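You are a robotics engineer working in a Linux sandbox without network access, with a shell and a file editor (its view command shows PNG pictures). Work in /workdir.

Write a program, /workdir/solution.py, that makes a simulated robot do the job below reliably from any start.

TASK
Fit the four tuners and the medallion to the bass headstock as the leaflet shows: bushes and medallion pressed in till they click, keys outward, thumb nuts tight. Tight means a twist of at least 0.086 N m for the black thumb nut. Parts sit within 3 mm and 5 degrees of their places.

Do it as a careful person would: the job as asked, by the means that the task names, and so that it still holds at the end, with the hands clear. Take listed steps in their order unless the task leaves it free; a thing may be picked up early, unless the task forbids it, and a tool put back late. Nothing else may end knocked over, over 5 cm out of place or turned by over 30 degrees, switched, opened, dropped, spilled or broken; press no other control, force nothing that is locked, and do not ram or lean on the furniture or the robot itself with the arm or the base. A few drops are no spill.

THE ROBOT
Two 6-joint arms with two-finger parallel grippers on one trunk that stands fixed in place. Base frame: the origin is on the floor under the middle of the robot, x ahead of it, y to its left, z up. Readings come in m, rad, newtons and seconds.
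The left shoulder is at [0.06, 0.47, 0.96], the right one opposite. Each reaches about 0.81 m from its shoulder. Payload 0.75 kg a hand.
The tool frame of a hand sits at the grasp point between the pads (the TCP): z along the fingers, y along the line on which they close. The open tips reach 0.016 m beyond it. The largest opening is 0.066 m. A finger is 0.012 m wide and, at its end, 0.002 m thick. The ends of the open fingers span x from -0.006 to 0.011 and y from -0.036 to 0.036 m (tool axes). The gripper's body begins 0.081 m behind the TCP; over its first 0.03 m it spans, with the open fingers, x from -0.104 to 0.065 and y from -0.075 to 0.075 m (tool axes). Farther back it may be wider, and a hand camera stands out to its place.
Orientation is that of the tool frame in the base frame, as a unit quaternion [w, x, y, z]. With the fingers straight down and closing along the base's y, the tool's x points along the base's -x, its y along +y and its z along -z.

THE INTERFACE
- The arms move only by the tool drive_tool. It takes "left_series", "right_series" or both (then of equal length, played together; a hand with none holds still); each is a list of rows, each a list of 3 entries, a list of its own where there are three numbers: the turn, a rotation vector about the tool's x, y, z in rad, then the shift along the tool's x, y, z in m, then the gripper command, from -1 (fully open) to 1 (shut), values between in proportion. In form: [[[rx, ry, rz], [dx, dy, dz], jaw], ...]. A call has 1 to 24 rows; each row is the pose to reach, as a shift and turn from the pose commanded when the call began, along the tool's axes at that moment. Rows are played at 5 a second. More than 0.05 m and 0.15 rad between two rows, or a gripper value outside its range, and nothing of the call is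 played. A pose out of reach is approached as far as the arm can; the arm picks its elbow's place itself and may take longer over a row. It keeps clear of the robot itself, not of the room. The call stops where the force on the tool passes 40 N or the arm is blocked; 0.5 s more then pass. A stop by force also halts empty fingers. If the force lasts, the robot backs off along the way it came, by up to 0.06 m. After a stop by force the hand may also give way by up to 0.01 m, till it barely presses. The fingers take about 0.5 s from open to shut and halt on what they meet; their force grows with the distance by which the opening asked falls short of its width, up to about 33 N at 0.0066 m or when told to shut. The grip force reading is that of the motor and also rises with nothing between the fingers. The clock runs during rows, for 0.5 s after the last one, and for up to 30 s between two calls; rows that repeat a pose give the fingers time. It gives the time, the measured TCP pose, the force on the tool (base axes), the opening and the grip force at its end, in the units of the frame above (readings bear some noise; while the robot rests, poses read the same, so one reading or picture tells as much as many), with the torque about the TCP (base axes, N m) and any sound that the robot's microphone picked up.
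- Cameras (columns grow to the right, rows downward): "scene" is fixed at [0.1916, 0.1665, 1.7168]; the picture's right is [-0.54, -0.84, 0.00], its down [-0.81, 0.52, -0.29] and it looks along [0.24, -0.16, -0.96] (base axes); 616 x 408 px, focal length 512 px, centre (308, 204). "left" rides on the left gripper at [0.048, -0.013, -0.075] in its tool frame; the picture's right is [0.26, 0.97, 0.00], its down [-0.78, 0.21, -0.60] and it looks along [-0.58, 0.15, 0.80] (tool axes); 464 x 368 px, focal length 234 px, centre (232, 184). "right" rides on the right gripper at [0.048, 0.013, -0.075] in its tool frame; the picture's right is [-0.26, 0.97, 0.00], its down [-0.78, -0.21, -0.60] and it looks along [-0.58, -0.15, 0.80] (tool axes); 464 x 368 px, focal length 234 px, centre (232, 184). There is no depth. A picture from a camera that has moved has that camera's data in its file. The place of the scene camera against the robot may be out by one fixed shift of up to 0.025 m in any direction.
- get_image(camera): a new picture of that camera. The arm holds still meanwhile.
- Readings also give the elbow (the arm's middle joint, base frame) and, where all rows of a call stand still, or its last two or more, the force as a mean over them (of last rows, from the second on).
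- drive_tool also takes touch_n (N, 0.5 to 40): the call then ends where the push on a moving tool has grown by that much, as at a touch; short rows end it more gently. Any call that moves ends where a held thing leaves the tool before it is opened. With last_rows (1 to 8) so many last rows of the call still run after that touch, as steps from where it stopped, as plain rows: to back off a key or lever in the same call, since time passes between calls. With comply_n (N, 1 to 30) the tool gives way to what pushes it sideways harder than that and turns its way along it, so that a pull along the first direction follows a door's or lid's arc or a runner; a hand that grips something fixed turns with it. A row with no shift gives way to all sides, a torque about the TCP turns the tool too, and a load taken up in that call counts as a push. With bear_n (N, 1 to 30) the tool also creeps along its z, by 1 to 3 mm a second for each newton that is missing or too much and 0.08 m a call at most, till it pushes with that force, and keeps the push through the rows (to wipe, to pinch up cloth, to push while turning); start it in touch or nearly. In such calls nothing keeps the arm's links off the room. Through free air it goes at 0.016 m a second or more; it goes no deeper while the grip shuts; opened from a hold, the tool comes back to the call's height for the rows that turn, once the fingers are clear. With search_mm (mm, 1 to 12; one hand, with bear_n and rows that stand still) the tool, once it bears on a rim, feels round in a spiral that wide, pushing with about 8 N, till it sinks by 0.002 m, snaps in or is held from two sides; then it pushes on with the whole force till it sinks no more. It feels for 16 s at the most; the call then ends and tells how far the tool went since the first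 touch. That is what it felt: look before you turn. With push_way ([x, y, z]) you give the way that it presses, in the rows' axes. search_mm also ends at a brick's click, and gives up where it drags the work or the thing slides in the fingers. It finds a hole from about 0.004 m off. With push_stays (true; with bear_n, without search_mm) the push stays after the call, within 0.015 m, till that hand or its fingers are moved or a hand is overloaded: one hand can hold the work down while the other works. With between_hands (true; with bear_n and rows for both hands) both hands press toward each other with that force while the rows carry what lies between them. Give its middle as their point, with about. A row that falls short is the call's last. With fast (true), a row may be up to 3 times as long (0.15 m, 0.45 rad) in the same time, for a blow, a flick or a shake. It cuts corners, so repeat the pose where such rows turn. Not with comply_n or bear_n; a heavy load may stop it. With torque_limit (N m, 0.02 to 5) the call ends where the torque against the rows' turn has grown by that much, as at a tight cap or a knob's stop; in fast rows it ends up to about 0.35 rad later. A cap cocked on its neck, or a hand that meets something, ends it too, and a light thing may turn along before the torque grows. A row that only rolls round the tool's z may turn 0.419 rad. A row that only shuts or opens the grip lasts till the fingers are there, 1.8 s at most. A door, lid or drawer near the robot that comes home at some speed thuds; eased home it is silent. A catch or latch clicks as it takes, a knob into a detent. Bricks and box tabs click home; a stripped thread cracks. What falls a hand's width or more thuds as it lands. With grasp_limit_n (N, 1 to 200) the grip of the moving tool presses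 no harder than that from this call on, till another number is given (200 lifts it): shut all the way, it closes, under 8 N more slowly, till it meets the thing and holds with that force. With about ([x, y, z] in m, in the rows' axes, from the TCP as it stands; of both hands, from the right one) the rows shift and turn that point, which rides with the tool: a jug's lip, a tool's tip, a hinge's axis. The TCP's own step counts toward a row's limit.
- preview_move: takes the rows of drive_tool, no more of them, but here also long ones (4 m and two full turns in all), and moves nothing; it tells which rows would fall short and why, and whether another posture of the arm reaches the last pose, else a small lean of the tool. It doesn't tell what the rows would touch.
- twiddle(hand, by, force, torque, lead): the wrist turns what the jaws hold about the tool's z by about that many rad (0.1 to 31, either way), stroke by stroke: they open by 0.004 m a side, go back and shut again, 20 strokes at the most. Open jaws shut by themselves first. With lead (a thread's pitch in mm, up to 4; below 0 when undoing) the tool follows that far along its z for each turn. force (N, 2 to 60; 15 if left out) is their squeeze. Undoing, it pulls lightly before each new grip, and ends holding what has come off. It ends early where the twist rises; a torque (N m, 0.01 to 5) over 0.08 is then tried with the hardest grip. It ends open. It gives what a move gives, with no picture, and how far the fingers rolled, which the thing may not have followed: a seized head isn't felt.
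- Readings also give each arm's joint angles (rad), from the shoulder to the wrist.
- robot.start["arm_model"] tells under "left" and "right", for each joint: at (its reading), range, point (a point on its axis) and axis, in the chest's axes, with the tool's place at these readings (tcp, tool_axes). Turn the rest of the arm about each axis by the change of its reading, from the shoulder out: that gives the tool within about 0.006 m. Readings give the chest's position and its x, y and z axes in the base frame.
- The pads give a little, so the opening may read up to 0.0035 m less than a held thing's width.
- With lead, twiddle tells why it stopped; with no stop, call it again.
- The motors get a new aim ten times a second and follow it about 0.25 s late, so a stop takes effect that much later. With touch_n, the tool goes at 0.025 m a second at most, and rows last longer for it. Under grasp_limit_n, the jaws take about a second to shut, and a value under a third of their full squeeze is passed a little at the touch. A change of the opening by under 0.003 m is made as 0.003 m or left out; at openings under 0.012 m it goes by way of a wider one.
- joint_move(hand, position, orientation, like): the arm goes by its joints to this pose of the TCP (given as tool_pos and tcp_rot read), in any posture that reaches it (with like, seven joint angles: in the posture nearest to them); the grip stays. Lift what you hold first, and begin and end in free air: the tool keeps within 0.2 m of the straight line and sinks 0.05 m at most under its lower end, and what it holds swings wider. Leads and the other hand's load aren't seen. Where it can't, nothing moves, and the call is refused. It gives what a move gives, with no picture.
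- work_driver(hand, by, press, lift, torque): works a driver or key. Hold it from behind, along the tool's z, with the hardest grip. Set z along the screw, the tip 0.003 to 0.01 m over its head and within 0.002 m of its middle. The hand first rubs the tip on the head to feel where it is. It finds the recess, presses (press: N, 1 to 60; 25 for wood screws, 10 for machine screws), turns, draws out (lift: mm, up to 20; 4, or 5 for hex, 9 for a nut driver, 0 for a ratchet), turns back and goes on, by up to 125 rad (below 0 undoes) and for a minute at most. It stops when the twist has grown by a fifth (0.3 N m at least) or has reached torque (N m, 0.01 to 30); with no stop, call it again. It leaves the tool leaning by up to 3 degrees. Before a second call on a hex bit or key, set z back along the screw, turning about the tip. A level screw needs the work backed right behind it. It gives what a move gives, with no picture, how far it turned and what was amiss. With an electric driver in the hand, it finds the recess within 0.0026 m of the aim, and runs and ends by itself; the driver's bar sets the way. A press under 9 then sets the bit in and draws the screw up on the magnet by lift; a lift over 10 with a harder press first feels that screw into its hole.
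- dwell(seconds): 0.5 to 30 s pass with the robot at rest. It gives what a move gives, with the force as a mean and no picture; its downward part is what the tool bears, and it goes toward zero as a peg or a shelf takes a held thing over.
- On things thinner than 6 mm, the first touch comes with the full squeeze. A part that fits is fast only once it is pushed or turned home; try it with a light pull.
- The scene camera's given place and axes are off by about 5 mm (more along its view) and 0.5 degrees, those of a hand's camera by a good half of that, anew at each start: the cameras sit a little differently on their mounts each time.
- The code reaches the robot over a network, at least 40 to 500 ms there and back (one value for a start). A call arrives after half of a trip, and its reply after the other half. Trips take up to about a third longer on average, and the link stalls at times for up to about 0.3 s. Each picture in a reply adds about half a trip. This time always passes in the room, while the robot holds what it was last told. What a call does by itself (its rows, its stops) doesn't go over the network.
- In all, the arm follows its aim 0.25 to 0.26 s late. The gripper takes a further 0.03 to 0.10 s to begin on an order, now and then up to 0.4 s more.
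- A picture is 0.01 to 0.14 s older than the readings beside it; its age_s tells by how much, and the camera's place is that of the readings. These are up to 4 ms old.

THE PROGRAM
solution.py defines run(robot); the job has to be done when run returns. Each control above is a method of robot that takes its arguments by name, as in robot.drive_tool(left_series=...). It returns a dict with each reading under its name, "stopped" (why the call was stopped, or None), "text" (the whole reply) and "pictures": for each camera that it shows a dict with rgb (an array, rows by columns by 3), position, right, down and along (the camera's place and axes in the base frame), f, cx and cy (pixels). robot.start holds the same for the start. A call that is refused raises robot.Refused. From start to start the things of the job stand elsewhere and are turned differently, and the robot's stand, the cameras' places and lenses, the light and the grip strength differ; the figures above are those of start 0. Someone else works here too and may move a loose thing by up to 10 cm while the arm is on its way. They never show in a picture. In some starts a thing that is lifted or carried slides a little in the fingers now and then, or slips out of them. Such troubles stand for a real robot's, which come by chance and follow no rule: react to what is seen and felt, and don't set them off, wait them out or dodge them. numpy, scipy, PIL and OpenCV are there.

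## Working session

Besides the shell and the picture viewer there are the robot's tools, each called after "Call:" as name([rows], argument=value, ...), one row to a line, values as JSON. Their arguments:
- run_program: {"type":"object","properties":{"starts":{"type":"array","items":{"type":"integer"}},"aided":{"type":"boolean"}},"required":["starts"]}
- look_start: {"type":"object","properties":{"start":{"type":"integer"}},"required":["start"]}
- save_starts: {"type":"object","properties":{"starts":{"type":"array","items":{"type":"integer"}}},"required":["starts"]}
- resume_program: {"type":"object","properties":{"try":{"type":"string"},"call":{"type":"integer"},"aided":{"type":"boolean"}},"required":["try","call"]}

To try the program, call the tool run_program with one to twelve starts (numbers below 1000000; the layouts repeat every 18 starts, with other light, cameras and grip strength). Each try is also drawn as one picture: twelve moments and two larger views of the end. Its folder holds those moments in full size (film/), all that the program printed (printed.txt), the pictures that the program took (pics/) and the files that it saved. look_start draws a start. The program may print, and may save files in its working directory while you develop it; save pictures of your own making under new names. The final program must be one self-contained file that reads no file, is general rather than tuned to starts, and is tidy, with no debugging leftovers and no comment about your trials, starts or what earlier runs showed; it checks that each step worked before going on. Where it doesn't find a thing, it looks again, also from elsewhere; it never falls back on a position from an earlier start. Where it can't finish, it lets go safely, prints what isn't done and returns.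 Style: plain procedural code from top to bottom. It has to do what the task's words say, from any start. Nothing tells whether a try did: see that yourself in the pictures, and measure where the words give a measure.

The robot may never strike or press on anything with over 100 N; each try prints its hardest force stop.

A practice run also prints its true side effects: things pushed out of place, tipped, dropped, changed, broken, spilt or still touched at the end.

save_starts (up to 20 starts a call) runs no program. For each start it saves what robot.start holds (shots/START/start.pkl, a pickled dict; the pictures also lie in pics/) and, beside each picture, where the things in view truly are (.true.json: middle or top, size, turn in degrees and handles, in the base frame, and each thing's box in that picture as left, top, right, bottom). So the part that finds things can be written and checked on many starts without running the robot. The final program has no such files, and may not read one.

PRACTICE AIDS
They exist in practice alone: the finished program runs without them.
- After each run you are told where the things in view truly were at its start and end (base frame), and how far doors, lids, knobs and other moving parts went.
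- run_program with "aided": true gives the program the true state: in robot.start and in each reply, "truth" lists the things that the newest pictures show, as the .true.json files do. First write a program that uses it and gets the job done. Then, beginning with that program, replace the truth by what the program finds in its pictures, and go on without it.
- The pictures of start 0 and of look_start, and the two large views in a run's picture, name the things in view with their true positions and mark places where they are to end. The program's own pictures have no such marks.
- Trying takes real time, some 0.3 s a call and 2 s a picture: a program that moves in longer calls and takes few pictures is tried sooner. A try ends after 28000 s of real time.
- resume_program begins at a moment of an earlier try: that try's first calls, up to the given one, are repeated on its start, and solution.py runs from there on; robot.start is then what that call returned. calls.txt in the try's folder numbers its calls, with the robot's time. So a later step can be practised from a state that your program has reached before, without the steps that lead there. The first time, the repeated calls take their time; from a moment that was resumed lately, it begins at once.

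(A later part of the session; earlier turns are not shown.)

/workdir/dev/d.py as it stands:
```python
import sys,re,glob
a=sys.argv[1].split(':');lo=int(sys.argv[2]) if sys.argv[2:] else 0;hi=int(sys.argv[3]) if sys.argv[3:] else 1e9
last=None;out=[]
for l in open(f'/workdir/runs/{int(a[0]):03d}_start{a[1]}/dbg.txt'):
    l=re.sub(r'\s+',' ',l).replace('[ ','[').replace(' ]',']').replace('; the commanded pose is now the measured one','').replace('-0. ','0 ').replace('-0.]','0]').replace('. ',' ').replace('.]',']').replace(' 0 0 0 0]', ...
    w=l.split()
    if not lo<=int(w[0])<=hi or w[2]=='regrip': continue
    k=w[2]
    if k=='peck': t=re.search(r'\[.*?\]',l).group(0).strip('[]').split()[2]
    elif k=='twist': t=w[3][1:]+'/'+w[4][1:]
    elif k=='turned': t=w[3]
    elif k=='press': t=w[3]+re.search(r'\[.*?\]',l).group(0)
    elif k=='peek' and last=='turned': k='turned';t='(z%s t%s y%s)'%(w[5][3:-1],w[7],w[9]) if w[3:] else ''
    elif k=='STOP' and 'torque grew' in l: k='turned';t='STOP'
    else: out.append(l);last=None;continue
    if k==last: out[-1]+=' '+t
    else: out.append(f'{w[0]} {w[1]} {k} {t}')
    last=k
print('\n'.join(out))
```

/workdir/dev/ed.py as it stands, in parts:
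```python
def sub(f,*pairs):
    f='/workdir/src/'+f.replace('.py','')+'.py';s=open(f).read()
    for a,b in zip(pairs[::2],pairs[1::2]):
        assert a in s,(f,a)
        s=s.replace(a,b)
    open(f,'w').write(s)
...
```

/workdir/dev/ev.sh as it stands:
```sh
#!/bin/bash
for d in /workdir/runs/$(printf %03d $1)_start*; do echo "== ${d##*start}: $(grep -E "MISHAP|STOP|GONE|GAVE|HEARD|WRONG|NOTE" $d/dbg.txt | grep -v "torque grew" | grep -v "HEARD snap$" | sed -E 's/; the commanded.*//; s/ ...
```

Call:
run_program(starts=[155,156,157,158,159,160,161,162,163,164,165,166])

```text
start 155: the program ran to its end; ended at 2195 s after 1471 calls; force stops 0; side effects: none; picture: runs/079_start155/film.png
truly, at the start (base frame, m): tuner plate middle [0.465, 0.171, 0.746], turned -104.0 degrees; geared string post middle [0.441, -0.069, 0.769], turned -90.0 degrees; tuner plate middle [0.407, 0.273, 0.746], turned -95.0 degrees; geared string post middle [0.441, -0.123, 0.769], turned -90.0 degrees; tuner plate middle [0.576, 0.194, 0.746], turned -84.0 degrees; geared string post middle [0.441, -0.177, 0.769], turned -90.0 degrees; tuner plate middle [0.569, 0.319, 0.746], turned -63.0 degrees; geared string post middle [0.441, -0.231, 0.769], turned -90.0 degrees; brass bush middle [0.352, 0.166, 0.757], turned -80.0 degrees; black thumb nut middle [0.361, -0.07, 0.766], turned -90.0 degrees; brass bush middle [0.361, 0.13, 0.757], turned -90.0 degrees; black thumb nut middle [0.361, -0.12, 0.766], turned -90.0 degrees; brass bush middle [0.361, 0.08, 0.757], turned -90.0 degrees; black thumb nut middle [0.361, -0.17, 0.766], turned -90.0 degrees; brass bush middle [0.373, 0.016, 0.757], turned -89.0 degrees; black thumb nut middle [0.361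, -0.22, 0.766], turned -90.0 degrees
truly, at the end (base frame, m): tuner plate middle [0.578, 0.017, 0.79], turned 89.0 degrees; geared string post middle [0.512, 0.108, 0.772], turned -73.0 degrees; tuner plate middle [0.578, 0.088, 0.79], turned 91.0 degrees; tuner plate middle [0.488, 0.038, 0.79], turned -90.0 degrees; geared string post middle [0.512, 0.038, 0.772], turned -76.0 degrees; tuner plate middle [0.488, 0.109, 0.79], turned -90.0 degrees; geared string post middle [0.554, 0.018, 0.772], turned -74.0 degrees; black thumb nut middle [0.554, 0.111, 0.796], turned -69.0 degrees; black thumb nut middle [0.512, 0.085, 0.796], turned -66.0 degrees; black thumb nut middle [0.554, 0.041, 0.796], turned -63.0 degrees; brass bush middle [0.554, 0.018, 0.78], turned -73.0 degrees; black thumb nut middle [0.512, 0.015, 0.796], turned -83.0 degrees; black wound coil middle [0.527, 0.478, 0.746], turned -94.0 degrees; cream wound coil middle [0.587, 0.478, 0.746], turned -87.0 degrees
Trouble with a plate: stopped in row 5 (left hand): the held thing left the tool; the commanded pose is now the measured one
All parts are at their seats.

start 156: the program ran to its end; ended at 2705 s after 1557 calls; force stops 1, the hardest at 40 N; side effects: none; picture: runs/079_start156/film.png
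truly, at the start (base frame, m): tuner plate middle [0.451, 0.163, 0.746], turned -77.0 degrees; geared string post middle [0.441, -0.069, 0.769], turned -90.0 degrees; tuner plate middle [0.407, 0.343, 0.746], turned -111.0 degrees; geared string post middle [0.441, -0.123, 0.769], turned -90.0 degrees; tuner plate middle [0.553, 0.22, 0.746], turned -89.0 degrees; geared string post middle [0.441, -0.177, 0.769], turned -90.0 degrees; tuner plate middle [0.67, 0.317, 0.746], turned -89.0 degrees; geared string post middle [0.441, -0.231, 0.769], turned -90.0 degrees; brass bush middle [0.369, 0.166, 0.757], turned -97.0 degrees; black thumb nut middle [0.361, -0.07, 0.766], turned -90.0 degrees; brass bush middle [0.361, 0.13, 0.757], turned -90.0 degrees; black thumb nut middle [0.361, -0.12, 0.766], turned -90.0 degrees; brass bush middle [0.35, 0.094, 0.757], turned -88.0 degrees; black thumb nut middle [0.361, -0.17, 0.766], turned -90.0 degrees; brass bush middle [0.372, 0.048, 0.757], turned -89.0 degrees; black thumb nut middle [0.361, -0.22, 0.766], turned -90.0 degrees
truly, at the end (base frame, m): tuner plate middle [0.578, 0.018, 0.79], turned 89.0 degrees; geared string post middle [0.512, 0.108, 0.772], turned -76.0 degrees; tuner plate middle [0.578, 0.088, 0.79], turned 90.0 degrees; geared string post middle [0.554, 0.088, 0.772], turned -69.0 degrees; tuner plate middle [0.488, 0.108, 0.79], turned -90.0 degrees; geared string post middle [0.512, 0.038, 0.772], turned -80.0 degrees; tuner plate middle [0.487, 0.039, 0.79], turned -89.0 degrees; geared string post middle [0.554, 0.018, 0.772], turned -78.0 degrees; black thumb nut middle [0.554, 0.111, 0.796], turned -61.0 degrees; black thumb nut middle [0.512, 0.085, 0.796], turned -92.0 degrees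; black thumb nut middle [0.554, 0.041, 0.796], turned -97.0 degrees; brass bush middle [0.554, 0.018, 0.78], turned -73.0 degrees; black thumb nut middle [0.512, 0.015, 0.796], turned -80.0 degrees; red jumper middle [0.461, 0.484, 0.748], turned -78.0 degrees; black wound coil middle [0.527, 0.478, 0.746], turned -94.0 degrees; cream wound coil middle [0.587, 0.478, 0.746], turned -87.0 degrees
All parts are at their seats.

start 157: the program ran to its end; ended at 2436 s after 1471 calls; force stops 1, the hardest at 40 N; side effects: none; picture: runs/079_start157/film.png
truly, at the start (base frame, m): tuner plate middle [0.47, 0.202, 0.746], turned -87.0 degrees; geared string post middle [0.441, -0.069, 0.769], turned -90.0 degrees; tuner plate middle [0.452, 0.328, 0.746], turned -127.0 degrees; geared string post middle [0.441, -0.123, 0.769], turned -90.0 degrees; tuner plate middle [0.571, 0.21, 0.746], turned -89.0 degrees; geared string post middle [0.441, -0.177, 0.769], turned -90.0 degrees; tuner plate middle [0.697, 0.293, 0.746], turned -102.0 degrees; geared string post middle [0.441, -0.231, 0.769], turned -90.0 degrees; brass bush middle [0.361, 0.179, 0.757], turned -95.0 degrees; black thumb nut middle [0.361, -0.07, 0.766], turned -90.0 degrees; brass bush middle [0.355, 0.115, 0.757], turned -86.0 degrees; black thumb nut middle [0.361, -0.12, 0.766], turned -90.0 degrees; brass bush middle [0.361, 0.08, 0.757], turned -90.0 degrees; black thumb nut middle [0.361, -0.17, 0.766], turned -90.0 degrees; brass bush middle [0.361, 0.03, 0.757], turned -90.0 degrees; black thumb nut middle [0.361, -0.22, 0.766], turned -90.0 degrees
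truly, at the end (base frame, m): tuner plate middle [0.578, 0.018, 0.79], turned 90.0 degrees; geared string post middle [0.512, 0.108, 0.772], turned -70.0 degrees; tuner plate middle [0.578, 0.087, 0.79], turned 90.0 degrees; geared string post middle [0.554, 0.088, 0.772], turned -68.0 degrees; tuner plate middle [0.487, 0.108, 0.79], turned -89.0 degrees; geared string post middle [0.512, 0.038, 0.772], turned -80.0 degrees; tuner plate middle [0.487, 0.039, 0.79], turned -89.0 degrees; geared string post middle [0.554, 0.018, 0.772], turned -68.0 degrees; black thumb nut middle [0.554, 0.111, 0.796], turned -65.0 degrees; black thumb nut middle [0.512, 0.085, 0.796], turned -67.0 degrees; black thumb nut middle [0.554, 0.041, 0.796], turned -83.0 degrees; brass bush middle [0.554, 0.018, 0.78], turned -79.0 degrees; black thumb nut middle [0.512, 0.015, 0.796], turned -86.0 degrees; red jumper middle [0.461, 0.484, 0.748], turned -78.0 degrees; black wound coil middle [0.527, 0.478, 0.746], turned -94.0 degrees; cream wound coil middle [0.587, 0.478, 0.746], turned -87.0 degrees
All parts are at their seats.

start 158: the program ran to its end; ended at 2255 s after 1522 calls; force stops 0; side effects: none; picture: runs/079_start158/film.png
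truly, at the start (base frame, m): tuner plate middle [0.461, 0.171, 0.746], turned -117.0 degrees; geared string post middle [0.441, -0.069, 0.769], turned -90.0 degrees; tuner plate middle [0.409, 0.295, 0.746], turned -127.0 degrees; geared string post middle [0.441, -0.123, 0.769], turned -90.0 degrees; tuner plate middle [0.59, 0.203, 0.746], turned -87.0 degrees; geared string post middle [0.441, -0.177, 0.769], turned -90.0 degrees; tuner plate middle [0.697, 0.299, 0.746], turned -47.0 degrees; geared string post middle [0.441, -0.231, 0.769], turned -90.0 degrees; brass bush middle [0.358, 0.165, 0.757], turned -92.0 degrees; black thumb nut middle [0.361, -0.07, 0.766], turned -90.0 degrees; brass bush middle [0.368, 0.115, 0.757], turned -98.0 degrees; black thumb nut middle [0.361, -0.12, 0.766], turned -90.0 degrees; brass bush middle [0.361, 0.08, 0.757], turned -90.0 degrees; black thumb nut middle [0.361, -0.17, 0.766], turned -90.0 degrees; brass bush middle [0.353, 0.016, 0.757], turned -89.0 degrees; black thumb nut middle [0.361, -0.22, 0.766], turned -90.0 degrees
truly, at the end (base frame, m): tuner plate middle [0.578, 0.018, 0.79], turned 88.0 degrees; geared string post middle [0.512, 0.109, 0.772], turned -73.0 degrees; tuner plate middle [0.578, 0.088, 0.79], turned 90.0 degrees; tuner plate middle [0.487, 0.109, 0.79], turned -89.0 degrees; geared string post middle [0.512, 0.038, 0.772], turned -73.0 degrees; tuner plate middle [0.487, 0.039, 0.79], turned -90.0 degrees; geared string post middle [0.554, 0.018, 0.772], turned -80.0 degrees; black thumb nut middle [0.554, 0.111, 0.796], turned -82.0 degrees; black thumb nut middle [0.512, 0.085, 0.796], turned -65.0 degrees; black thumb nut middle [0.554, 0.041, 0.796], turned -65.0 degrees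; brass bush middle [0.554, 0.018, 0.78], turned -74.0 degrees; black thumb nut middle [0.512, 0.015, 0.796], turned -92.0 degrees; round blue medallion middle [0.533, -0.024, 0.783], turned -103.0 degrees; tuner leaflet middle [0.712, -0.062, 0.873], turned -87.0 degrees
All parts are at their seats.

start 159: the program ran to its end; ended at 2325 s after 1441 calls; force stops 0; side effects: none; picture: runs/079_start159/film.png
truly, at the start (base frame, m): tuner plate middle [0.445, 0.088, 0.746], turned -90.0 degrees; geared string post middle [0.441, -0.069, 0.769], turned -90.0 degrees; tuner plate middle [0.428, 0.304, 0.746], turned -120.0 degrees; geared string post middle [0.441, -0.123, 0.769], turned -90.0 degrees; tuner plate middle [0.512, 0.196, 0.746], turned -84.0 degrees; geared string post middle [0.441, -0.177, 0.769], turned -90.0 degrees; tuner plate middle [0.56, 0.351, 0.746], turned -87.0 degrees; geared string post middle [0.441, -0.231, 0.769], turned -90.0 degrees; brass bush middle [0.371, 0.166, 0.757], turned -93.0 degrees; black thumb nut middle [0.361, -0.07, 0.766], turned -90.0 degrees; brass bush middle [0.352, 0.116, 0.757], turned -87.0 degrees; black thumb nut middle [0.361, -0.12, 0.766], turned -90.0 degrees; brass bush middle [0.361, 0.08, 0.757], turned -90.0 degrees; black thumb nut middle [0.361, -0.17, 0.766], turned -90.0 degrees; brass bush middle [0.361, 0.03, 0.757], turned -90.0 degrees; black thumb nut middle [0.361, -0.22, 0.766], turned -90.0 degrees
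truly, at the end (base frame, m): tuner plate middle [0.578, 0.018, 0.79], turned 90.0 degrees; geared string post middle [0.512, 0.108, 0.772], turned -78.0 degrees; tuner plate middle [0.579, 0.087, 0.79], turned 90.0 degrees; tuner plate middle [0.488, 0.038, 0.79], turned -90.0 degrees; geared string post middle [0.512, 0.038, 0.772], turned -80.0 degrees; tuner plate middle [0.488, 0.109, 0.79], turned -90.0 degrees; geared string post middle [0.554, 0.018, 0.772], turned -73.0 degrees; black thumb nut middle [0.554, 0.111, 0.796], turned -103.0 degrees; black thumb nut middle [0.512, 0.085, 0.796], turned -60.0 degrees; black thumb nut middle [0.554, 0.041, 0.796], turned -80.0 degrees; brass bush middle [0.554, 0.018, 0.78], turned -81.0 degrees; black thumb nut middle [0.512, 0.015, 0.796], turned -111.0 degrees
All parts are at their seats.

start 160: the program ran to its end; ended at 2790 s after 1461 calls; force stops 0; side effects: none; picture: runs/079_start160/film.png
truly, at the start (base frame, m): tuner plate middle [0.45, 0.182, 0.746], turned -67.0 degrees; geared string post middle [0.441, -0.069, 0.769], turned -90.0 degrees; tuner plate middle [0.414, 0.327, 0.746], turned -74.0 degrees; geared string post middle [0.441, -0.123, 0.769], turned -90.0 degrees; tuner plate middle [0.579, 0.196, 0.746], turned -77.0 degrees; geared string post middle [0.441, -0.177, 0.769], turned -90.0 degrees; tuner plate middle [0.579, 0.319, 0.746], turned -84.0 degrees; geared string post middle [0.441, -0.231, 0.769], turned -90.0 degrees; brass bush middle [0.354, 0.166, 0.757], turned -99.0 degrees; black thumb nut middle [0.361, -0.07, 0.766], turned -90.0 degrees; brass bush middle [0.361, 0.13, 0.757], turned -90.0 degrees; black thumb nut middle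 [0.361, -0.12, 0.766], turned -90.0 degrees; brass bush middle [0.361, 0.08, 0.757], turned -90.0 degrees; black thumb nut middle [0.361, -0.17, 0.766], turned -90.0 degrees; brass bush middle [0.368, 0.015, 0.757], turned -90.0 degrees; black thumb nut middle [0.361, -0.22, 0.766], turned -90.0 degrees
truly, at the end (base frame, m): tuner plate middle [0.578, 0.018, 0.79], turned 90.0 degrees; tuner plate middle [0.579, 0.088, 0.79], turned 91.0 degrees; geared string post middle [0.554, 0.088, 0.772], turned -69.0 degrees; tuner plate middle [0.488, 0.039, 0.79], turned -90.0 degrees; geared string post middle [0.512, 0.038, 0.772], turned -80.0 degrees; tuner plate middle [0.487, 0.109, 0.79], turned -90.0 degrees; geared string post middle [0.554, 0.018, 0.772], turned -72.0 degrees; black thumb nut middle [0.554, 0.111, 0.796], turned -63.0 degrees; black thumb nut middle [0.512, 0.085, 0.796], turned -64.0 degrees; black thumb nut middle [0.554, 0.041, 0.796], turned -89.0 degrees; brass bush middle [0.554, 0.018, 0.78], turned -77.0 degrees; black thumb nut middle [0.512, 0.015, 0.796], turned -93.0 degrees
All parts are at their seats.

start 161: the program ran to its end; ended at 2664 s after 1526 calls; force stops 0; side effects: none; picture: runs/079_start161/film.png
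truly, at the start (base frame, m): tuner plate middle [0.469, 0.22, 0.746], turned -76.0 degrees; geared string post middle [0.441, -0.069, 0.769], turned -90.0 degrees; tuner plate middle [0.468, 0.348, 0.746], turned -73.0 degrees; geared string post middle [0.441, -0.123, 0.769], turned -90.0 degrees; tuner plate middle [0.581, 0.215, 0.746], turned -95.0 degrees; geared string post middle [0.441, -0.177, 0.769], turned -90.0 degrees; tuner plate middle [0.704, 0.24, 0.746], turned -69.0 degrees; geared string post middle [0.441, -0.231, 0.769], turned -90.0 degrees; brass bush middle [0.365, 0.165, 0.757], turned -96.0 degrees; black thumb nut middle [0.361, -0.07, 0.766], turned -90.0 degrees; brass bush middle [0.361, 0.13, 0.757], turned -90.0 degrees; black thumb nut middle [0.361, -0.12, 0.766], turned -90.0 degrees; brass bush middle [0.361, 0.08, 0.757], turned -90.0 degrees; black thumb nut middle [0.361, -0.17, 0.766], turned -90.0 degrees; brass bush middle [0.361, 0.03, 0.757], turned -90.0 degrees; black thumb nut middle [0.361, -0.22, 0.766], turned -90.0 degrees
truly, at the end (base frame, m): tuner plate middle [0.578, 0.018, 0.79], turned 90.0 degrees; geared string post middle [0.512, 0.108, 0.772], turned -81.0 degrees; tuner plate middle [0.578, 0.087, 0.79], turned 90.0 degrees; geared string post middle [0.554, 0.088, 0.772], turned -67.0 degrees; tuner plate middle [0.488, 0.109, 0.79], turned -91.0 degrees; geared string post middle [0.512, 0.038, 0.772], turned -80.0 degrees; tuner plate middle [0.488, 0.039, 0.79], turned -91.0 degrees; geared string post middle [0.554, 0.018, 0.772], turned -70.0 degrees; black thumb nut middle [0.554, 0.111, 0.796], turned -55.0 degrees; black thumb nut middle [0.512, 0.085, 0.796], turned -73.0 degrees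; black thumb nut middle [0.554, 0.041, 0.796], turned -66.0 degrees; brass bush middle [0.554, 0.018, 0.78], turned -73.0 degrees; black thumb nut middle [0.512, 0.015, 0.796], turned -119.0 degrees; red jumper middle [0.461, 0.484, 0.748], turned -78.0 degrees; black wound coil middle [0.527, 0.478, 0.746], turned -94.0 degrees; cream wound coil middle [0.587, 0.478, 0.746], turned -87.0 degrees
All parts are at their seats.

start 162: the program ran to its end; ended at 2417 s after 1476 calls; force stops 0; side effects: none; picture: runs/079_start162/film.png
truly, at the start (base frame, m): tuner plate middle [0.455, 0.162, 0.746], turned -78.0 degrees; geared string post middle [0.441, -0.069, 0.769], turned -90.0 degrees; tuner plate middle [0.424, 0.283, 0.746], turned -104.0 degrees; geared string post middle [0.441, -0.123, 0.769], turned -90.0 degrees; tuner plate middle [0.574, 0.18, 0.746], turned -75.0 degrees; geared string post middle [0.441, -0.177, 0.769], turned -90.0 degrees; tuner plate middle [0.565, 0.317, 0.746], turned -90.0 degrees; geared string post middle [0.441, -0.231, 0.769], turned -90.0 degrees; brass bush middle [0.361, 0.18, 0.757], turned -90.0 degrees; black thumb nut middle [0.361, -0.07, 0.766], turned -90.0 degrees; brass bush middle [0.371, 0.113, 0.757], turned -92.0 degrees; black thumb nut middle [0.361, -0.12, 0.766], turned -90.0 degrees; brass bush middle [0.35, 0.067, 0.757], turned -94.0 degrees; black thumb nut middle [0.361, -0.17, 0.766], turned -90.0 degrees; brass bush middle [0.361, 0.03, 0.757], turned -90.0 degrees; black thumb nut middle [0.361, -0.22, 0.766], turned -90.0 degrees
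truly, at the end (base frame, m): tuner plate middle [0.578, 0.088, 0.79], turned 90.0 degrees; geared string post middle [0.512, 0.108, 0.772], turned -70.0 degrees; tuner plate middle [0.578, 0.017, 0.79], turned 90.0 degrees; geared string post middle [0.554, 0.088, 0.772], turned -61.0 degrees; tuner plate middle [0.487, 0.039, 0.79], turned -90.0 degrees; geared string post middle [0.512, 0.038, 0.772], turned -72.0 degrees; tuner plate middle [0.488, 0.109, 0.79], turned -90.0 degrees; geared string post middle [0.554, 0.018, 0.772], turned -81.0 degrees; black thumb nut middle [0.554, 0.111, 0.796], turned -105.0 degrees; black thumb nut middle [0.512, 0.085, 0.796], turned -64.0 degrees; black thumb nut middle [0.554, 0.041, 0.796], turned -62.0 degrees; brass bush middle [0.554, 0.018, 0.78], turned -74.0 degrees; black thumb nut middle [0.512, 0.015, 0.796], turned -105.0 degrees; round blue medallion middle [0.533, -0.024, 0.783], turned -97.0 degrees; black wound coil middle [0.527, 0.478, 0.746], turned -94.0 degrees; cream wound coil middle [0.587, 0.478, 0.746], turned -87.0 degrees
Trouble with a plate: the plate has been moved
All parts are at their seats.

start 163: the program ran to its end; ended at 2306 s after 1469 calls; force stops 0; side effects: none; picture: runs/079_start163/film.png
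truly, at the start (base frame, m): tuner plate middle [0.461, 0.142, 0.746], turned -88.0 degrees; geared string post middle [0.441, -0.069, 0.769], turned -90.0 degrees; tuner plate middle [0.433, 0.295, 0.746], turned -68.0 degrees; geared string post middle [0.441, -0.123, 0.769], turned -90.0 degrees; tuner plate middle [0.568, 0.176, 0.746], turned -80.0 degrees; geared string post middle [0.441, -0.177, 0.769], turned -90.0 degrees; tuner plate middle [0.571, 0.329, 0.746], turned -76.0 degrees; geared string post middle [0.441, -0.231, 0.769], turned -90.0 degrees; brass bush middle [0.361, 0.18, 0.757], turned -91.0 degrees; black thumb nut middle [0.361, -0.07, 0.766], turned -90.0 degrees; brass bush middle [0.361, 0.13, 0.757], turned -90.0 degrees; black thumb nut middle [0.361, -0.12, 0.766], turned -90.0 degrees; brass bush middle [0.35, 0.097, 0.757], turned -88.0 degrees; black thumb nut middle [0.361, -0.17, 0.766], turned -90.0 degrees; brass bush middle [0.361, 0.03, 0.757], turned -90.0 degrees; black thumb nut middle [0.361, -0.22, 0.766], turned -90.0 degrees
truly, at the end (base frame, m): tuner plate middle [0.578, 0.018, 0.79], turned 90.0 degrees; tuner plate middle [0.578, 0.087, 0.79], turned 90.0 degrees; geared string post middle [0.554, 0.088, 0.772], turned -66.0 degrees; tuner plate middle [0.487, 0.038, 0.79], turned -89.0 degrees; geared string post middle [0.512, 0.038, 0.772], turned -79.0 degrees; tuner plate middle [0.488, 0.109, 0.79], turned -89.0 degrees; geared string post middle [0.554, 0.018, 0.772], turned -75.0 degrees; black thumb nut middle [0.554, 0.111, 0.796], turned -51.0 degrees; black thumb nut middle [0.512, 0.085, 0.796], turned -85.0 degrees; black thumb nut middle [0.554, 0.041, 0.796], turned -73.0 degrees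; brass bush middle [0.554, 0.018, 0.78], turned -73.0 degrees; black thumb nut middle [0.512, 0.015, 0.796], turned -94.0 degrees; black wound coil middle [0.527, 0.478, 0.746], turned -94.0 degrees; cream wound coil middle [0.587, 0.478, 0.746], turned -87.0 degrees; tuner leaflet middle [0.726, 0.055, 0.873], turned -90.0 degrees
All parts are at their seats.

start 164: the program ran to its end; ended at 2231 s after 1426 calls; force stops 0; side effects: none; picture: runs/079_start164/film.png
truly, at the start (base frame, m): tuner plate middle [0.46, 0.117, 0.746], turned -120.0 degrees; geared string post middle [0.441, -0.069, 0.769], turned -90.0 degrees; tuner plate middle [0.452, 0.282, 0.746], turned -59.0 degrees; geared string post middle [0.441, -0.123, 0.769], turned -90.0 degrees; tuner plate middle [0.574, 0.204, 0.746], turned -88.0 degrees; geared string post middle [0.441, -0.177, 0.769], turned -90.0 degrees; tuner plate middle [0.614, 0.335, 0.746], turned -62.0 degrees; geared string post middle [0.441, -0.231, 0.769], turned -90.0 degrees; brass bush middle [0.361, 0.18, 0.757], turned -90.0 degrees; black thumb nut middle [0.361, -0.07, 0.766], turned -90.0 degrees; brass bush middle [0.354, 0.115, 0.757], turned -93.0 degrees; black thumb nut middle [0.361, -0.12, 0.766], turned -90.0 degrees; brass bush middle [0.361, 0.08, 0.757], turned -90.0 degrees; black thumb nut middle [0.361, -0.17, 0.766], turned -90.0 degrees; brass bush middle [0.361, 0.03, 0.757], turned -90.0 degrees; black thumb nut middle [0.361, -0.22, 0.766], turned -90.0 degrees
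truly, at the end (base frame, m): tuner plate middle [0.578, 0.018, 0.79], turned 91.0 degrees; geared string post middle [0.512, 0.108, 0.772], turned -82.0 degrees; tuner plate middle [0.578, 0.088, 0.79], turned 90.0 degrees; geared string post middle [0.554, 0.088, 0.772], turned -68.0 degrees; tuner plate middle [0.488, 0.038, 0.79], turned -90.0 degrees; geared string post middle [0.512, 0.038, 0.772], turned -76.0 degrees; tuner plate middle [0.488, 0.109, 0.79], turned -91.0 degrees; geared string post middle [0.554, 0.018, 0.772], turned -77.0 degrees; black thumb nut middle [0.554, 0.111, 0.796], turned -46.0 degrees; black thumb nut middle [0.512, 0.085, 0.796], turned -78.0 degrees; black thumb nut middle [0.554, 0.041, 0.796], turned -87.0 degrees; brass bush middle [0.554, 0.018, 0.78], turned -78.0 degrees; black thumb nut middle [0.512, 0.015, 0.796], turned -83.0 degrees; round blue medallion middle [0.533, -0.024, 0.783], turned -103.0 degrees; cream wound coil middle [0.587, 0.478, 0.746], turned -87.0 degrees; steel pole piece middle [0.371, 0.639, 0.755], turned -90.0 degrees
All parts are at their seats.

start 165: the program ran to its end; ended at 2215 s after 1472 calls; force stops 0; side effects: none; picture: runs/079_start165/film.png
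truly, at the start (base frame, m): tuner plate middle [0.456, 0.178, 0.746], turned -79.0 degrees; geared string post middle [0.441, -0.069, 0.769], turned -90.0 degrees; tuner plate middle [0.464, 0.287, 0.746], turned -81.0 degrees; geared string post middle [0.441, -0.123, 0.769], turned -90.0 degrees; tuner plate middle [0.58, 0.207, 0.746], turned -89.0 degrees; geared string post middle [0.441, -0.177, 0.769], turned -90.0 degrees; tuner plate middle [0.685, 0.312, 0.746], turned -72.0 degrees; geared string post middle [0.441, -0.231, 0.769], turned -90.0 degrees; brass bush middle [0.354, 0.195, 0.757], turned -90.0 degrees; black thumb nut middle [0.361, -0.07, 0.766], turned -90.0 degrees; brass bush middle [0.358, 0.155, 0.757], turned -105.0 degrees; black thumb nut middle [0.361, -0.12, 0.766], turned -90.0 degrees; brass bush middle [0.363, 0.112, 0.757], turned -89.0 degrees; black thumb nut middle [0.361, -0.17, 0.766], turned -90.0 degrees; brass bush middle [0.355, 0.048, 0.757], turned -86.0 degrees; black thumb nut middle [0.361, -0.22, 0.766], turned -90.0 degrees
truly, at the end (base frame, m): tuner plate middle [0.578, 0.018, 0.79], turned 90.0 degrees; geared string post middle [0.512, 0.108, 0.772], turned -69.0 degrees; tuner plate middle [0.578, 0.088, 0.79], turned 91.0 degrees; geared string post middle [0.554, 0.088, 0.772], turned -71.0 degrees; tuner plate middle [0.487, 0.108, 0.79], turned -89.0 degrees; geared string post middle [0.512, 0.038, 0.772], turned -77.0 degrees; tuner plate middle [0.488, 0.039, 0.79], turned -90.0 degrees; geared string post middle [0.554, 0.018, 0.772], turned -72.0 degrees; black thumb nut middle [0.554, 0.111, 0.796], turned -57.0 degrees; black thumb nut middle [0.512, 0.085, 0.796], turned -67.0 degrees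; black thumb nut middle [0.554, 0.041, 0.796], turned -64.0 degrees; brass bush middle [0.554, 0.018, 0.78], turned -74.0 degrees; black thumb nut middle [0.512, 0.015, 0.796], turned -97.0 degrees; round blue medallion middle [0.533, -0.024, 0.783], turned -103.0 degrees; red jumper middle [0.461, 0.484, 0.748], turned -78.0 degrees; black wound coil middle [0.527, 0.478, 0.746], turned -94.0 degrees
All parts are at their seats.

start 166: the program ran to its end; ended at 2679 s after 1538 calls; force stops 0; side effects: none; picture: runs/079_start166/film.png
truly, at the start (base frame, m): tuner plate middle [0.46, 0.17, 0.746], turned -61.0 degrees; geared string post middle [0.441, -0.069, 0.769], turned -90.0 degrees; tuner plate middle [0.473, 0.305, 0.746], turned -94.0 degrees; geared string post middle [0.441, -0.123, 0.769], turned -90.0 degrees; tuner plate middle [0.576, 0.202, 0.746], turned -76.0 degrees; geared string post middle [0.441, -0.177, 0.769], turned -90.0 degrees; tuner plate middle [0.614, 0.349, 0.746], turned -57.0 degrees; geared string post middle [0.441, -0.231, 0.769], turned -90.0 degrees; brass bush middle [0.349, 0.189, 0.757], turned -89.0 degrees; black thumb nut middle [0.361, -0.07, 0.766], turned -90.0 degrees; brass bush middle [0.361, 0.13, 0.757], turned -90.0 degrees; black thumb nut middle [0.361, -0.12, 0.766], turned -90.0 degrees; brass bush middle [0.365, 0.096, 0.757], turned -93.0 degrees; black thumb nut middle [0.361, -0.17, 0.766], turned -90.0 degrees; brass bush middle [0.361, 0.03, 0.757], turned -90.0 degrees; black thumb nut middle [0.361, -0.22, 0.766], turned -90.0 degrees
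truly, at the end (base frame, m): tuner plate middle [0.578, 0.017, 0.79], turned 89.0 degrees; geared string post middle [0.512, 0.108, 0.772], turned -75.0 degrees; tuner plate middle [0.578, 0.088, 0.79], turned 90.0 degrees; geared string post middle [0.554, 0.088, 0.772], turned -67.0 degrees; tuner plate middle [0.488, 0.038, 0.79], turned -89.0 degrees; geared string post middle [0.512, 0.038, 0.772], turned -73.0 degrees; tuner plate middle [0.488, 0.108, 0.79], turned -90.0 degrees; geared string post middle [0.554, 0.018, 0.772], turned -77.0 degrees; black thumb nut middle [0.554, 0.111, 0.796], turned -53.0 degrees; black thumb nut middle [0.512, 0.085, 0.796], turned -77.0 degrees; black thumb nut middle [0.554, 0.041, 0.796], turned -74.0 degrees; brass bush middle [0.554, 0.018, 0.78], turned -73.0 degrees; black thumb nut middle [0.512, 0.015, 0.796], turned -80.0 degrees; round blue medallion middle [0.533, -0.024, 0.783], turned -102.0 degrees; black wound coil middle [0.527, 0.478, 0.746], turned -94.0 degrees; cream wound coil middle [0.587, 0.478, 0.746], turned -87.0 degrees
All parts are at their seats.
```

```bash
cd /workdir; dev/ev.sh 79; for d in runs/079_start*; do echo "${d##*start}: snaps $(grep -c 'HEARD snap' $d/dbg.txt) $(tail -1 $d/dbg.txt | cut -c1-100)"; done; ls runs/079_start155 | head -20
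```

```text
== 155: 469 STOP row 5 (left): left the tool|
== 156: 323 STOP row 2 (left): 40 N |
== 157: 209 NOTE tilted [ 1.1 -2.89 -3.77]|336 STOP row 2 (left): 40 N |
== 158: 1030 STOP row 17 (left): left the tool|1457 HEARD pop|
== 159: 229 GONE nut [0.36 0.12 0.78]|
== 160: 
== 161: 1046 STOP row 18 (left): left the tool|
== 162: 426 MISHAP the plate has been moved|1329 HEARD pop|
== 163: 
== 164: 499 NOTE tilted [ 2.82 -1.71 -2.36]|
== 165: 
== 166: 
155: snaps 5 1469 2192s DONE
156: snaps 4 1555 2701s DONE
157: snaps 4 1469 2432s DONE
158: snaps 6 1520 2251s DONE
159: snaps 5 1439 2321s DONE
160: snaps 5 1459 2785s DONE
161: snaps 5 1524 2659s DONE
162: snaps 6 1474 2413s DONE
163: snaps 5 1467 2301s DONE
164: snaps 5 1424 2226s DONE
165: snaps 5 1470 2211s DONE
166: snaps 5 1536 2675s DONE
calls.txt
ck_1038.pkl
ck_108.pkl
ck_1191.pkl
ck_1245.pkl
ck_1300.pkl
ck_1356.pkl
ck_140.pkl
ck_1418.pkl
ck_171.pkl
ck_218.pkl
ck_394.pkl
ck_449.pkl
ck_53.pkl
ck_552.pkl
ck_595.pkl
ck_635.pkl
ck_71.pkl
ck_770.pkl
ck_902.pkl
```

View /workdir/runs/079_start160/film.png

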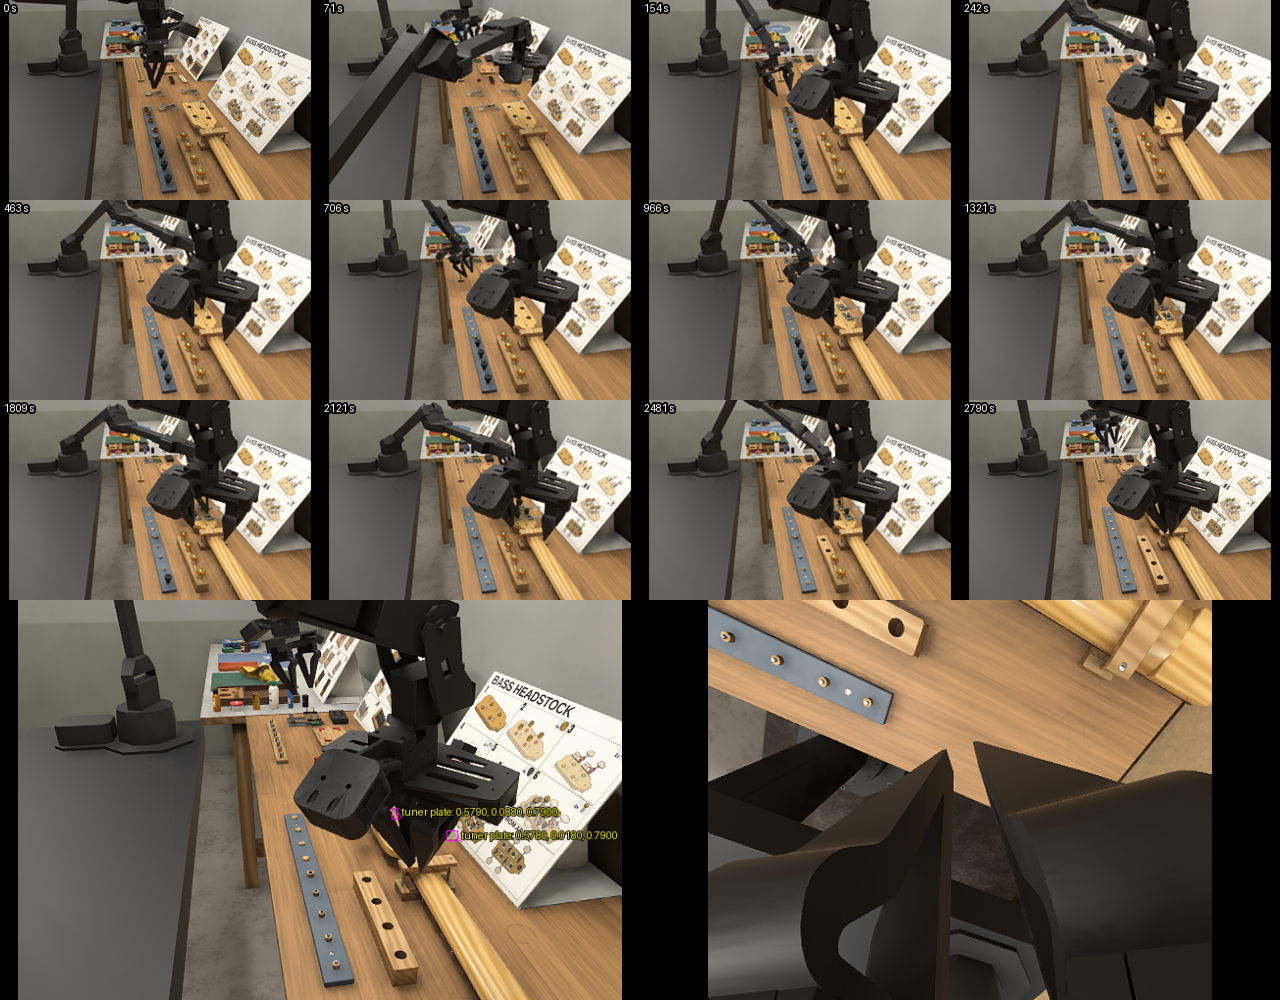

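```bash
cd /workdir; for s in 156 157 158 162; do echo "== $s"; grep -E "HEARD|STOP|CHECKPOINT" runs/079_start$s/dbg.txt | grep -v "torque grew" | cut -c1-110 | tr '\n' '|' | sed 's/CHECKPOINT/CK/g'; echo; done
```

```text
== 156
53 100s CK survey|69 133s CK bush|102 176s CK bush|139 224s CK bush|175 272s CK bush|207 314s CK punch|254 380s HEARD snap|285 422s HEARD snap|323 473s STOP stopped in row 2 (left hand): the force on the tool passed its limit at 40 N (the readings are f|363 529s HEARD snap|383 558s CK plate|439 664s CK plate|498 773s CK plate|540 846s CK plate|595 941s CK nut|758 1260s CK nut|891 1532s CK nut|1068 1870s CK nut|1204 2150s CK post|1262 2245s CK post|1352 2396s CK post|1411 2491s CK post|1464 2580s CK medallion|1553 2697s HEARD snap|
== 157
53 92s CK survey|69 124s CK bush|103 164s CK bush|139 208s CK bush|173 249s CK bush|219 306s CK punch|257 354s HEARD snap|293 400s HEARD snap|336 455s STOP stopped in row 2 (left hand): the force on the tool passed its limit at 40 N (the readings are f|377 506s HEARD snap|401 540s CK plate|460 648s CK plate|519 742s CK plate|561 810s CK plate|621 907s CK nut|761 1176s CK nut|898 1452s CK nut|1050 1744s CK nut|1189 2025s CK post|1246 2111s CK post|1299 2192s CK post|1351 2271s CK post|1408 2356s CK medallion|1467 2429s HEARD snap|
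== 158
53 86s CK survey|71 117s CK bush|105 153s CK bush|142 193s CK bush|177 230s CK bush|210 265s CK punch|255 316s HEARD snap|293 360s HEARD snap|333 405s HEARD snap|369 446s HEARD snap|405 490s CK plate|460 580s CK plate|520 668s CK plate|562 730s CK plate|630 827s CK nut|792 1097s CK nut|915 1329s CK nut|1030 1529s STOP stopped in row 17 (left hand): the held thing left the tool; the commanded pose is now the mea|1090 1617s CK nut|1230 1870s CK post|1285 1947s CK post|1350 2035s CK post|1404 2109s CK post|1457 2186s HEARD pop|1460 2189s HEARD snap|1468 2196s CK medallion|1518 2248s HEARD snap|
== 162
53 94s CK survey|69 125s CK bush|107 171s CK bush|140 211s CK bush|174 252s CK bush|211 296s CK punch|258 357s HEARD snap|294 402s HEARD snap|334 454s HEARD snap|371 501s HEARD snap|402 543s CK plate|485 693s CK plate|545 789s CK plate|585 856s CK plate|624 920s CK nut|757 1176s CK nut|888 1426s CK nut|1022 1689s CK nut|1158 1954s CK post|1216 2042s CK post|1275 2131s CK post|1329 2218s HEARD pop|1362 2258s HEARD snap|1364 2261s CK post|1419 2345s CK medallion|1472 2410s HEARD snap|
```

```bash
cd /workdir; python dev/d.py 79:156 300 345 | cut -c1-200; echo; python dev/d.py 79:157 315 350 | cut -c1-200; sed -n 318,330p runs/079_start156/calls.txt | cut -c1-200
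```

```text
300 443s peck -2 -2.2 -4.6 -8 -10
305 449s hold [0 0] 0.76 tilt 0.1 gap 0.0168
305 449s askew 0.5
309 454s head [0.1 0 -0.1 0 0 0] 0.79
314 462s peck 1.5 0.4 1.3 0.8 0.4
318 468s over [0.7 -0.3 0.4] F [0 0 1] gap 0.0072
319 469s press 5[-0.1 0.2 -0.5] 8[0.1 0.4 -0.7]
323 473s STOP stopped in row 2 (left hand): the force on the tool passed its limit at 40 N (the readings are from after the stop)
323 473s press 11[0 0.3 1]
325 476s FETCH nut left lean 27
327 478s sight1 [0.8 -0.8] 0.84
332 486s at [0.2 -0.3 -0.3] F [2 1 -1] gap 0.0343
334 487s hold [0.2 0.4] 0.84 tilt 0.0 gap 0.0168
335 490s held [0.3 0.4 40.2] F [-1 0 -2] gap 0.0168
338 493s hold [0 0] 0.85 tilt 0.2 gap 0.0168
338 493s head [0.5 0.2] 0.75
339 495s peck 4.3 2 1.5 0.3 2.6 1.4 -3.9

315 428s peck -6.1 -9.2
317 430s hold [0 0] 0.87 tilt 0.5 gap 0.0163
317 430s askew 1.0
321 435s head [0.2 0 -0.2 0 0 0.2] 0.77
328 445s peck 0.2 0.2 1 -0.3
331 449s over [-0.1 0.1 -0.3] F [0 0 0] gap 0.0076
332 450s press 5[0 0 -0.3] 8[0 0.1 -0.5]
336 455s STOP stopped in row 2 (left hand): the force on the tool passed its limit at 40 N (the readings are from after the stop)
336 455s press 11[-1 0.3 -0.8]
338 458s FETCH nut left lean 30
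340 459s sight1 [-0.1 0.6] 0.85
345 467s at [-0.2 -0.3 -0.9] F [3 1 0] gap 0.0338
347 468s hold [0.2 -0.3] 0.91 tilt 0.0 gap 0.0163
348 471s held [0.3 -0.1 38.6] F [2 0 -2] gap 0.0163
318 467.6 s drive_tool
319 468.8 s drive_tool
320 470.0 s drive_tool
321 471.3 s drive_tool
322 472.3 s joint_move
323 473.3 s joint_move
324 474.7 s drive_tool
325 476.2 s drive_tool
326 477.8 s drive_tool
327 478.2 s get_image
328 480.1 s drive_tool
329 481.6 s drive_tool
330 483.0 s drive_tool
```

```bash
cd /workdir; rm -rf dev/src_079; cp -r src dev/src_079; grep -n "min(plans" -B2 -A2 src/h_plate.py; ls v | head -40; ls start0/pics
```

```text
115-                cost = max(worst, -0.1) * 20 + abs(rolls[0] - rolls[1]) * 0.3 + awkwardness - room * 200
116-                plans.append((cost, grip, stage))
117:    _, grip, stage = min(plans, key=lambda plan: plan[0])
118-    dbg('restage', round(_, 2), P6(stage, state["head"]))
119-    held = grasp_plate(hand, pose, grip)
R.pkl
leaf.png
leaf.py
m.png
res.npy
s0big.png
sc0.png
sc1.png
sc2.png
000_left.json
000_left.png
000_right.json
000_right.png
000_scene.json
000_scene.png
```

View /workdir/v/leaf.png

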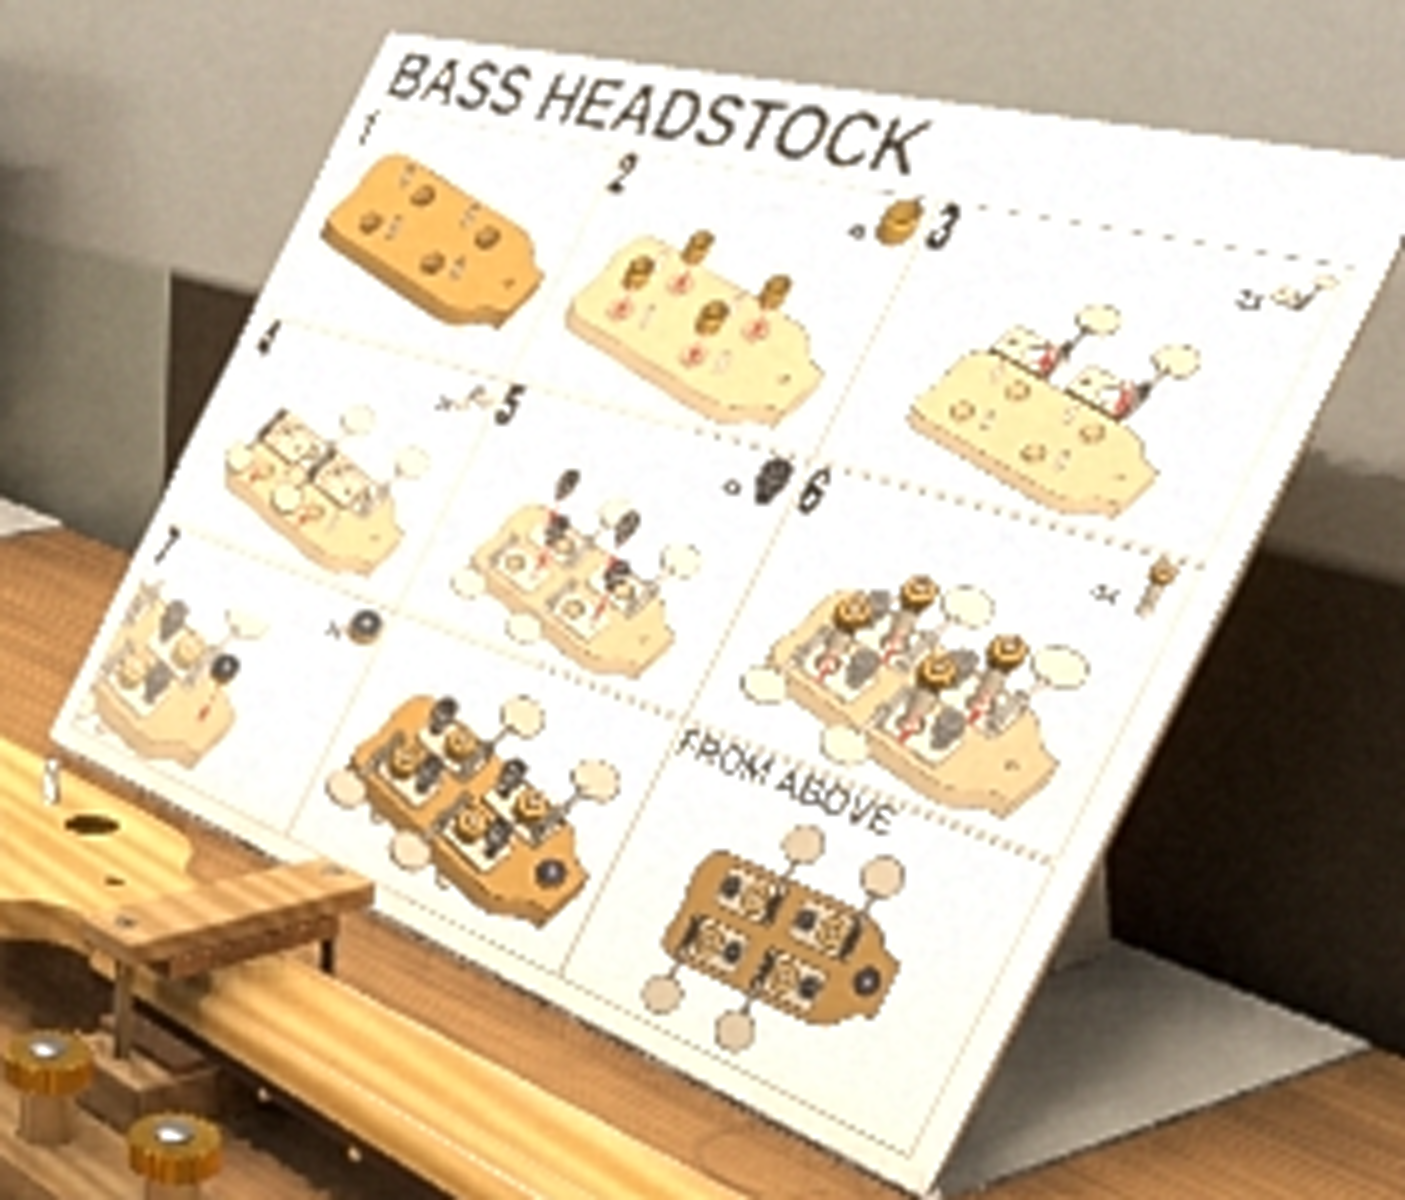

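```bash
cd /workdir/dev; cat > /tmp/e.py <<'EOF'
from ed import *
sub('h_plate', "    _, grip, stage = min(plans, key=lambda plan: plan[0])\n", "    if not plans:\n        raise RuntimeError(\"there is no spot on which to turn a plate\")\n    _, grip, stage = min(plans, key=lambda plan: plan[0])\n")
EOF
cat ed.py; PYTHONPATH=.:$PYTHONPATH python /tmp/e.py; grep -n "min(plans" -B3 ../src/h_plate.py
```

```text
def sub(f,*pairs):
    f='/workdir/src/'+f.replace('.py','')+'.py';s=open(f).read()
    for a,b in zip(pairs[::2],pairs[1::2]):
        assert a in s,(f,a)
        s=s.replace(a,b)
    open(f,'w').write(s)
def setdef(f,name,text):
    import re
    f='/workdir/src/'+f.replace('.py','')+'.py';s=open(f).read()
    m=re.search(r'^def '+name+r'\(.*?(?=^\S|\Z)',s,re.S|re.M);assert m,name
    body=m.group(0);tail=body[len(body.rstrip()):]
    s=s[:m.start()]+(text.strip('\n')+tail if text else '')+s[m.end():]
    open(f,'w').write(s)
116-                plans.append((cost, grip, stage))
117-    if not plans:
118-        raise RuntimeError("there is no spot on which to turn a plate")
119:    _, grip, stage = min(plans, key=lambda plan: plan[0])
```

```bash
cd /workdir; python dev/final.py; cp solution.py dev/final_080.py; grep -nE "dbg|pickle|open\(|truth|LOG|TAG" solution.py | head; md5sum solution.py
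```

```text
unused {'run'} lines 1894 long []
f87abbcf3a77513c6a4bfb838bcc243a  solution.py
```

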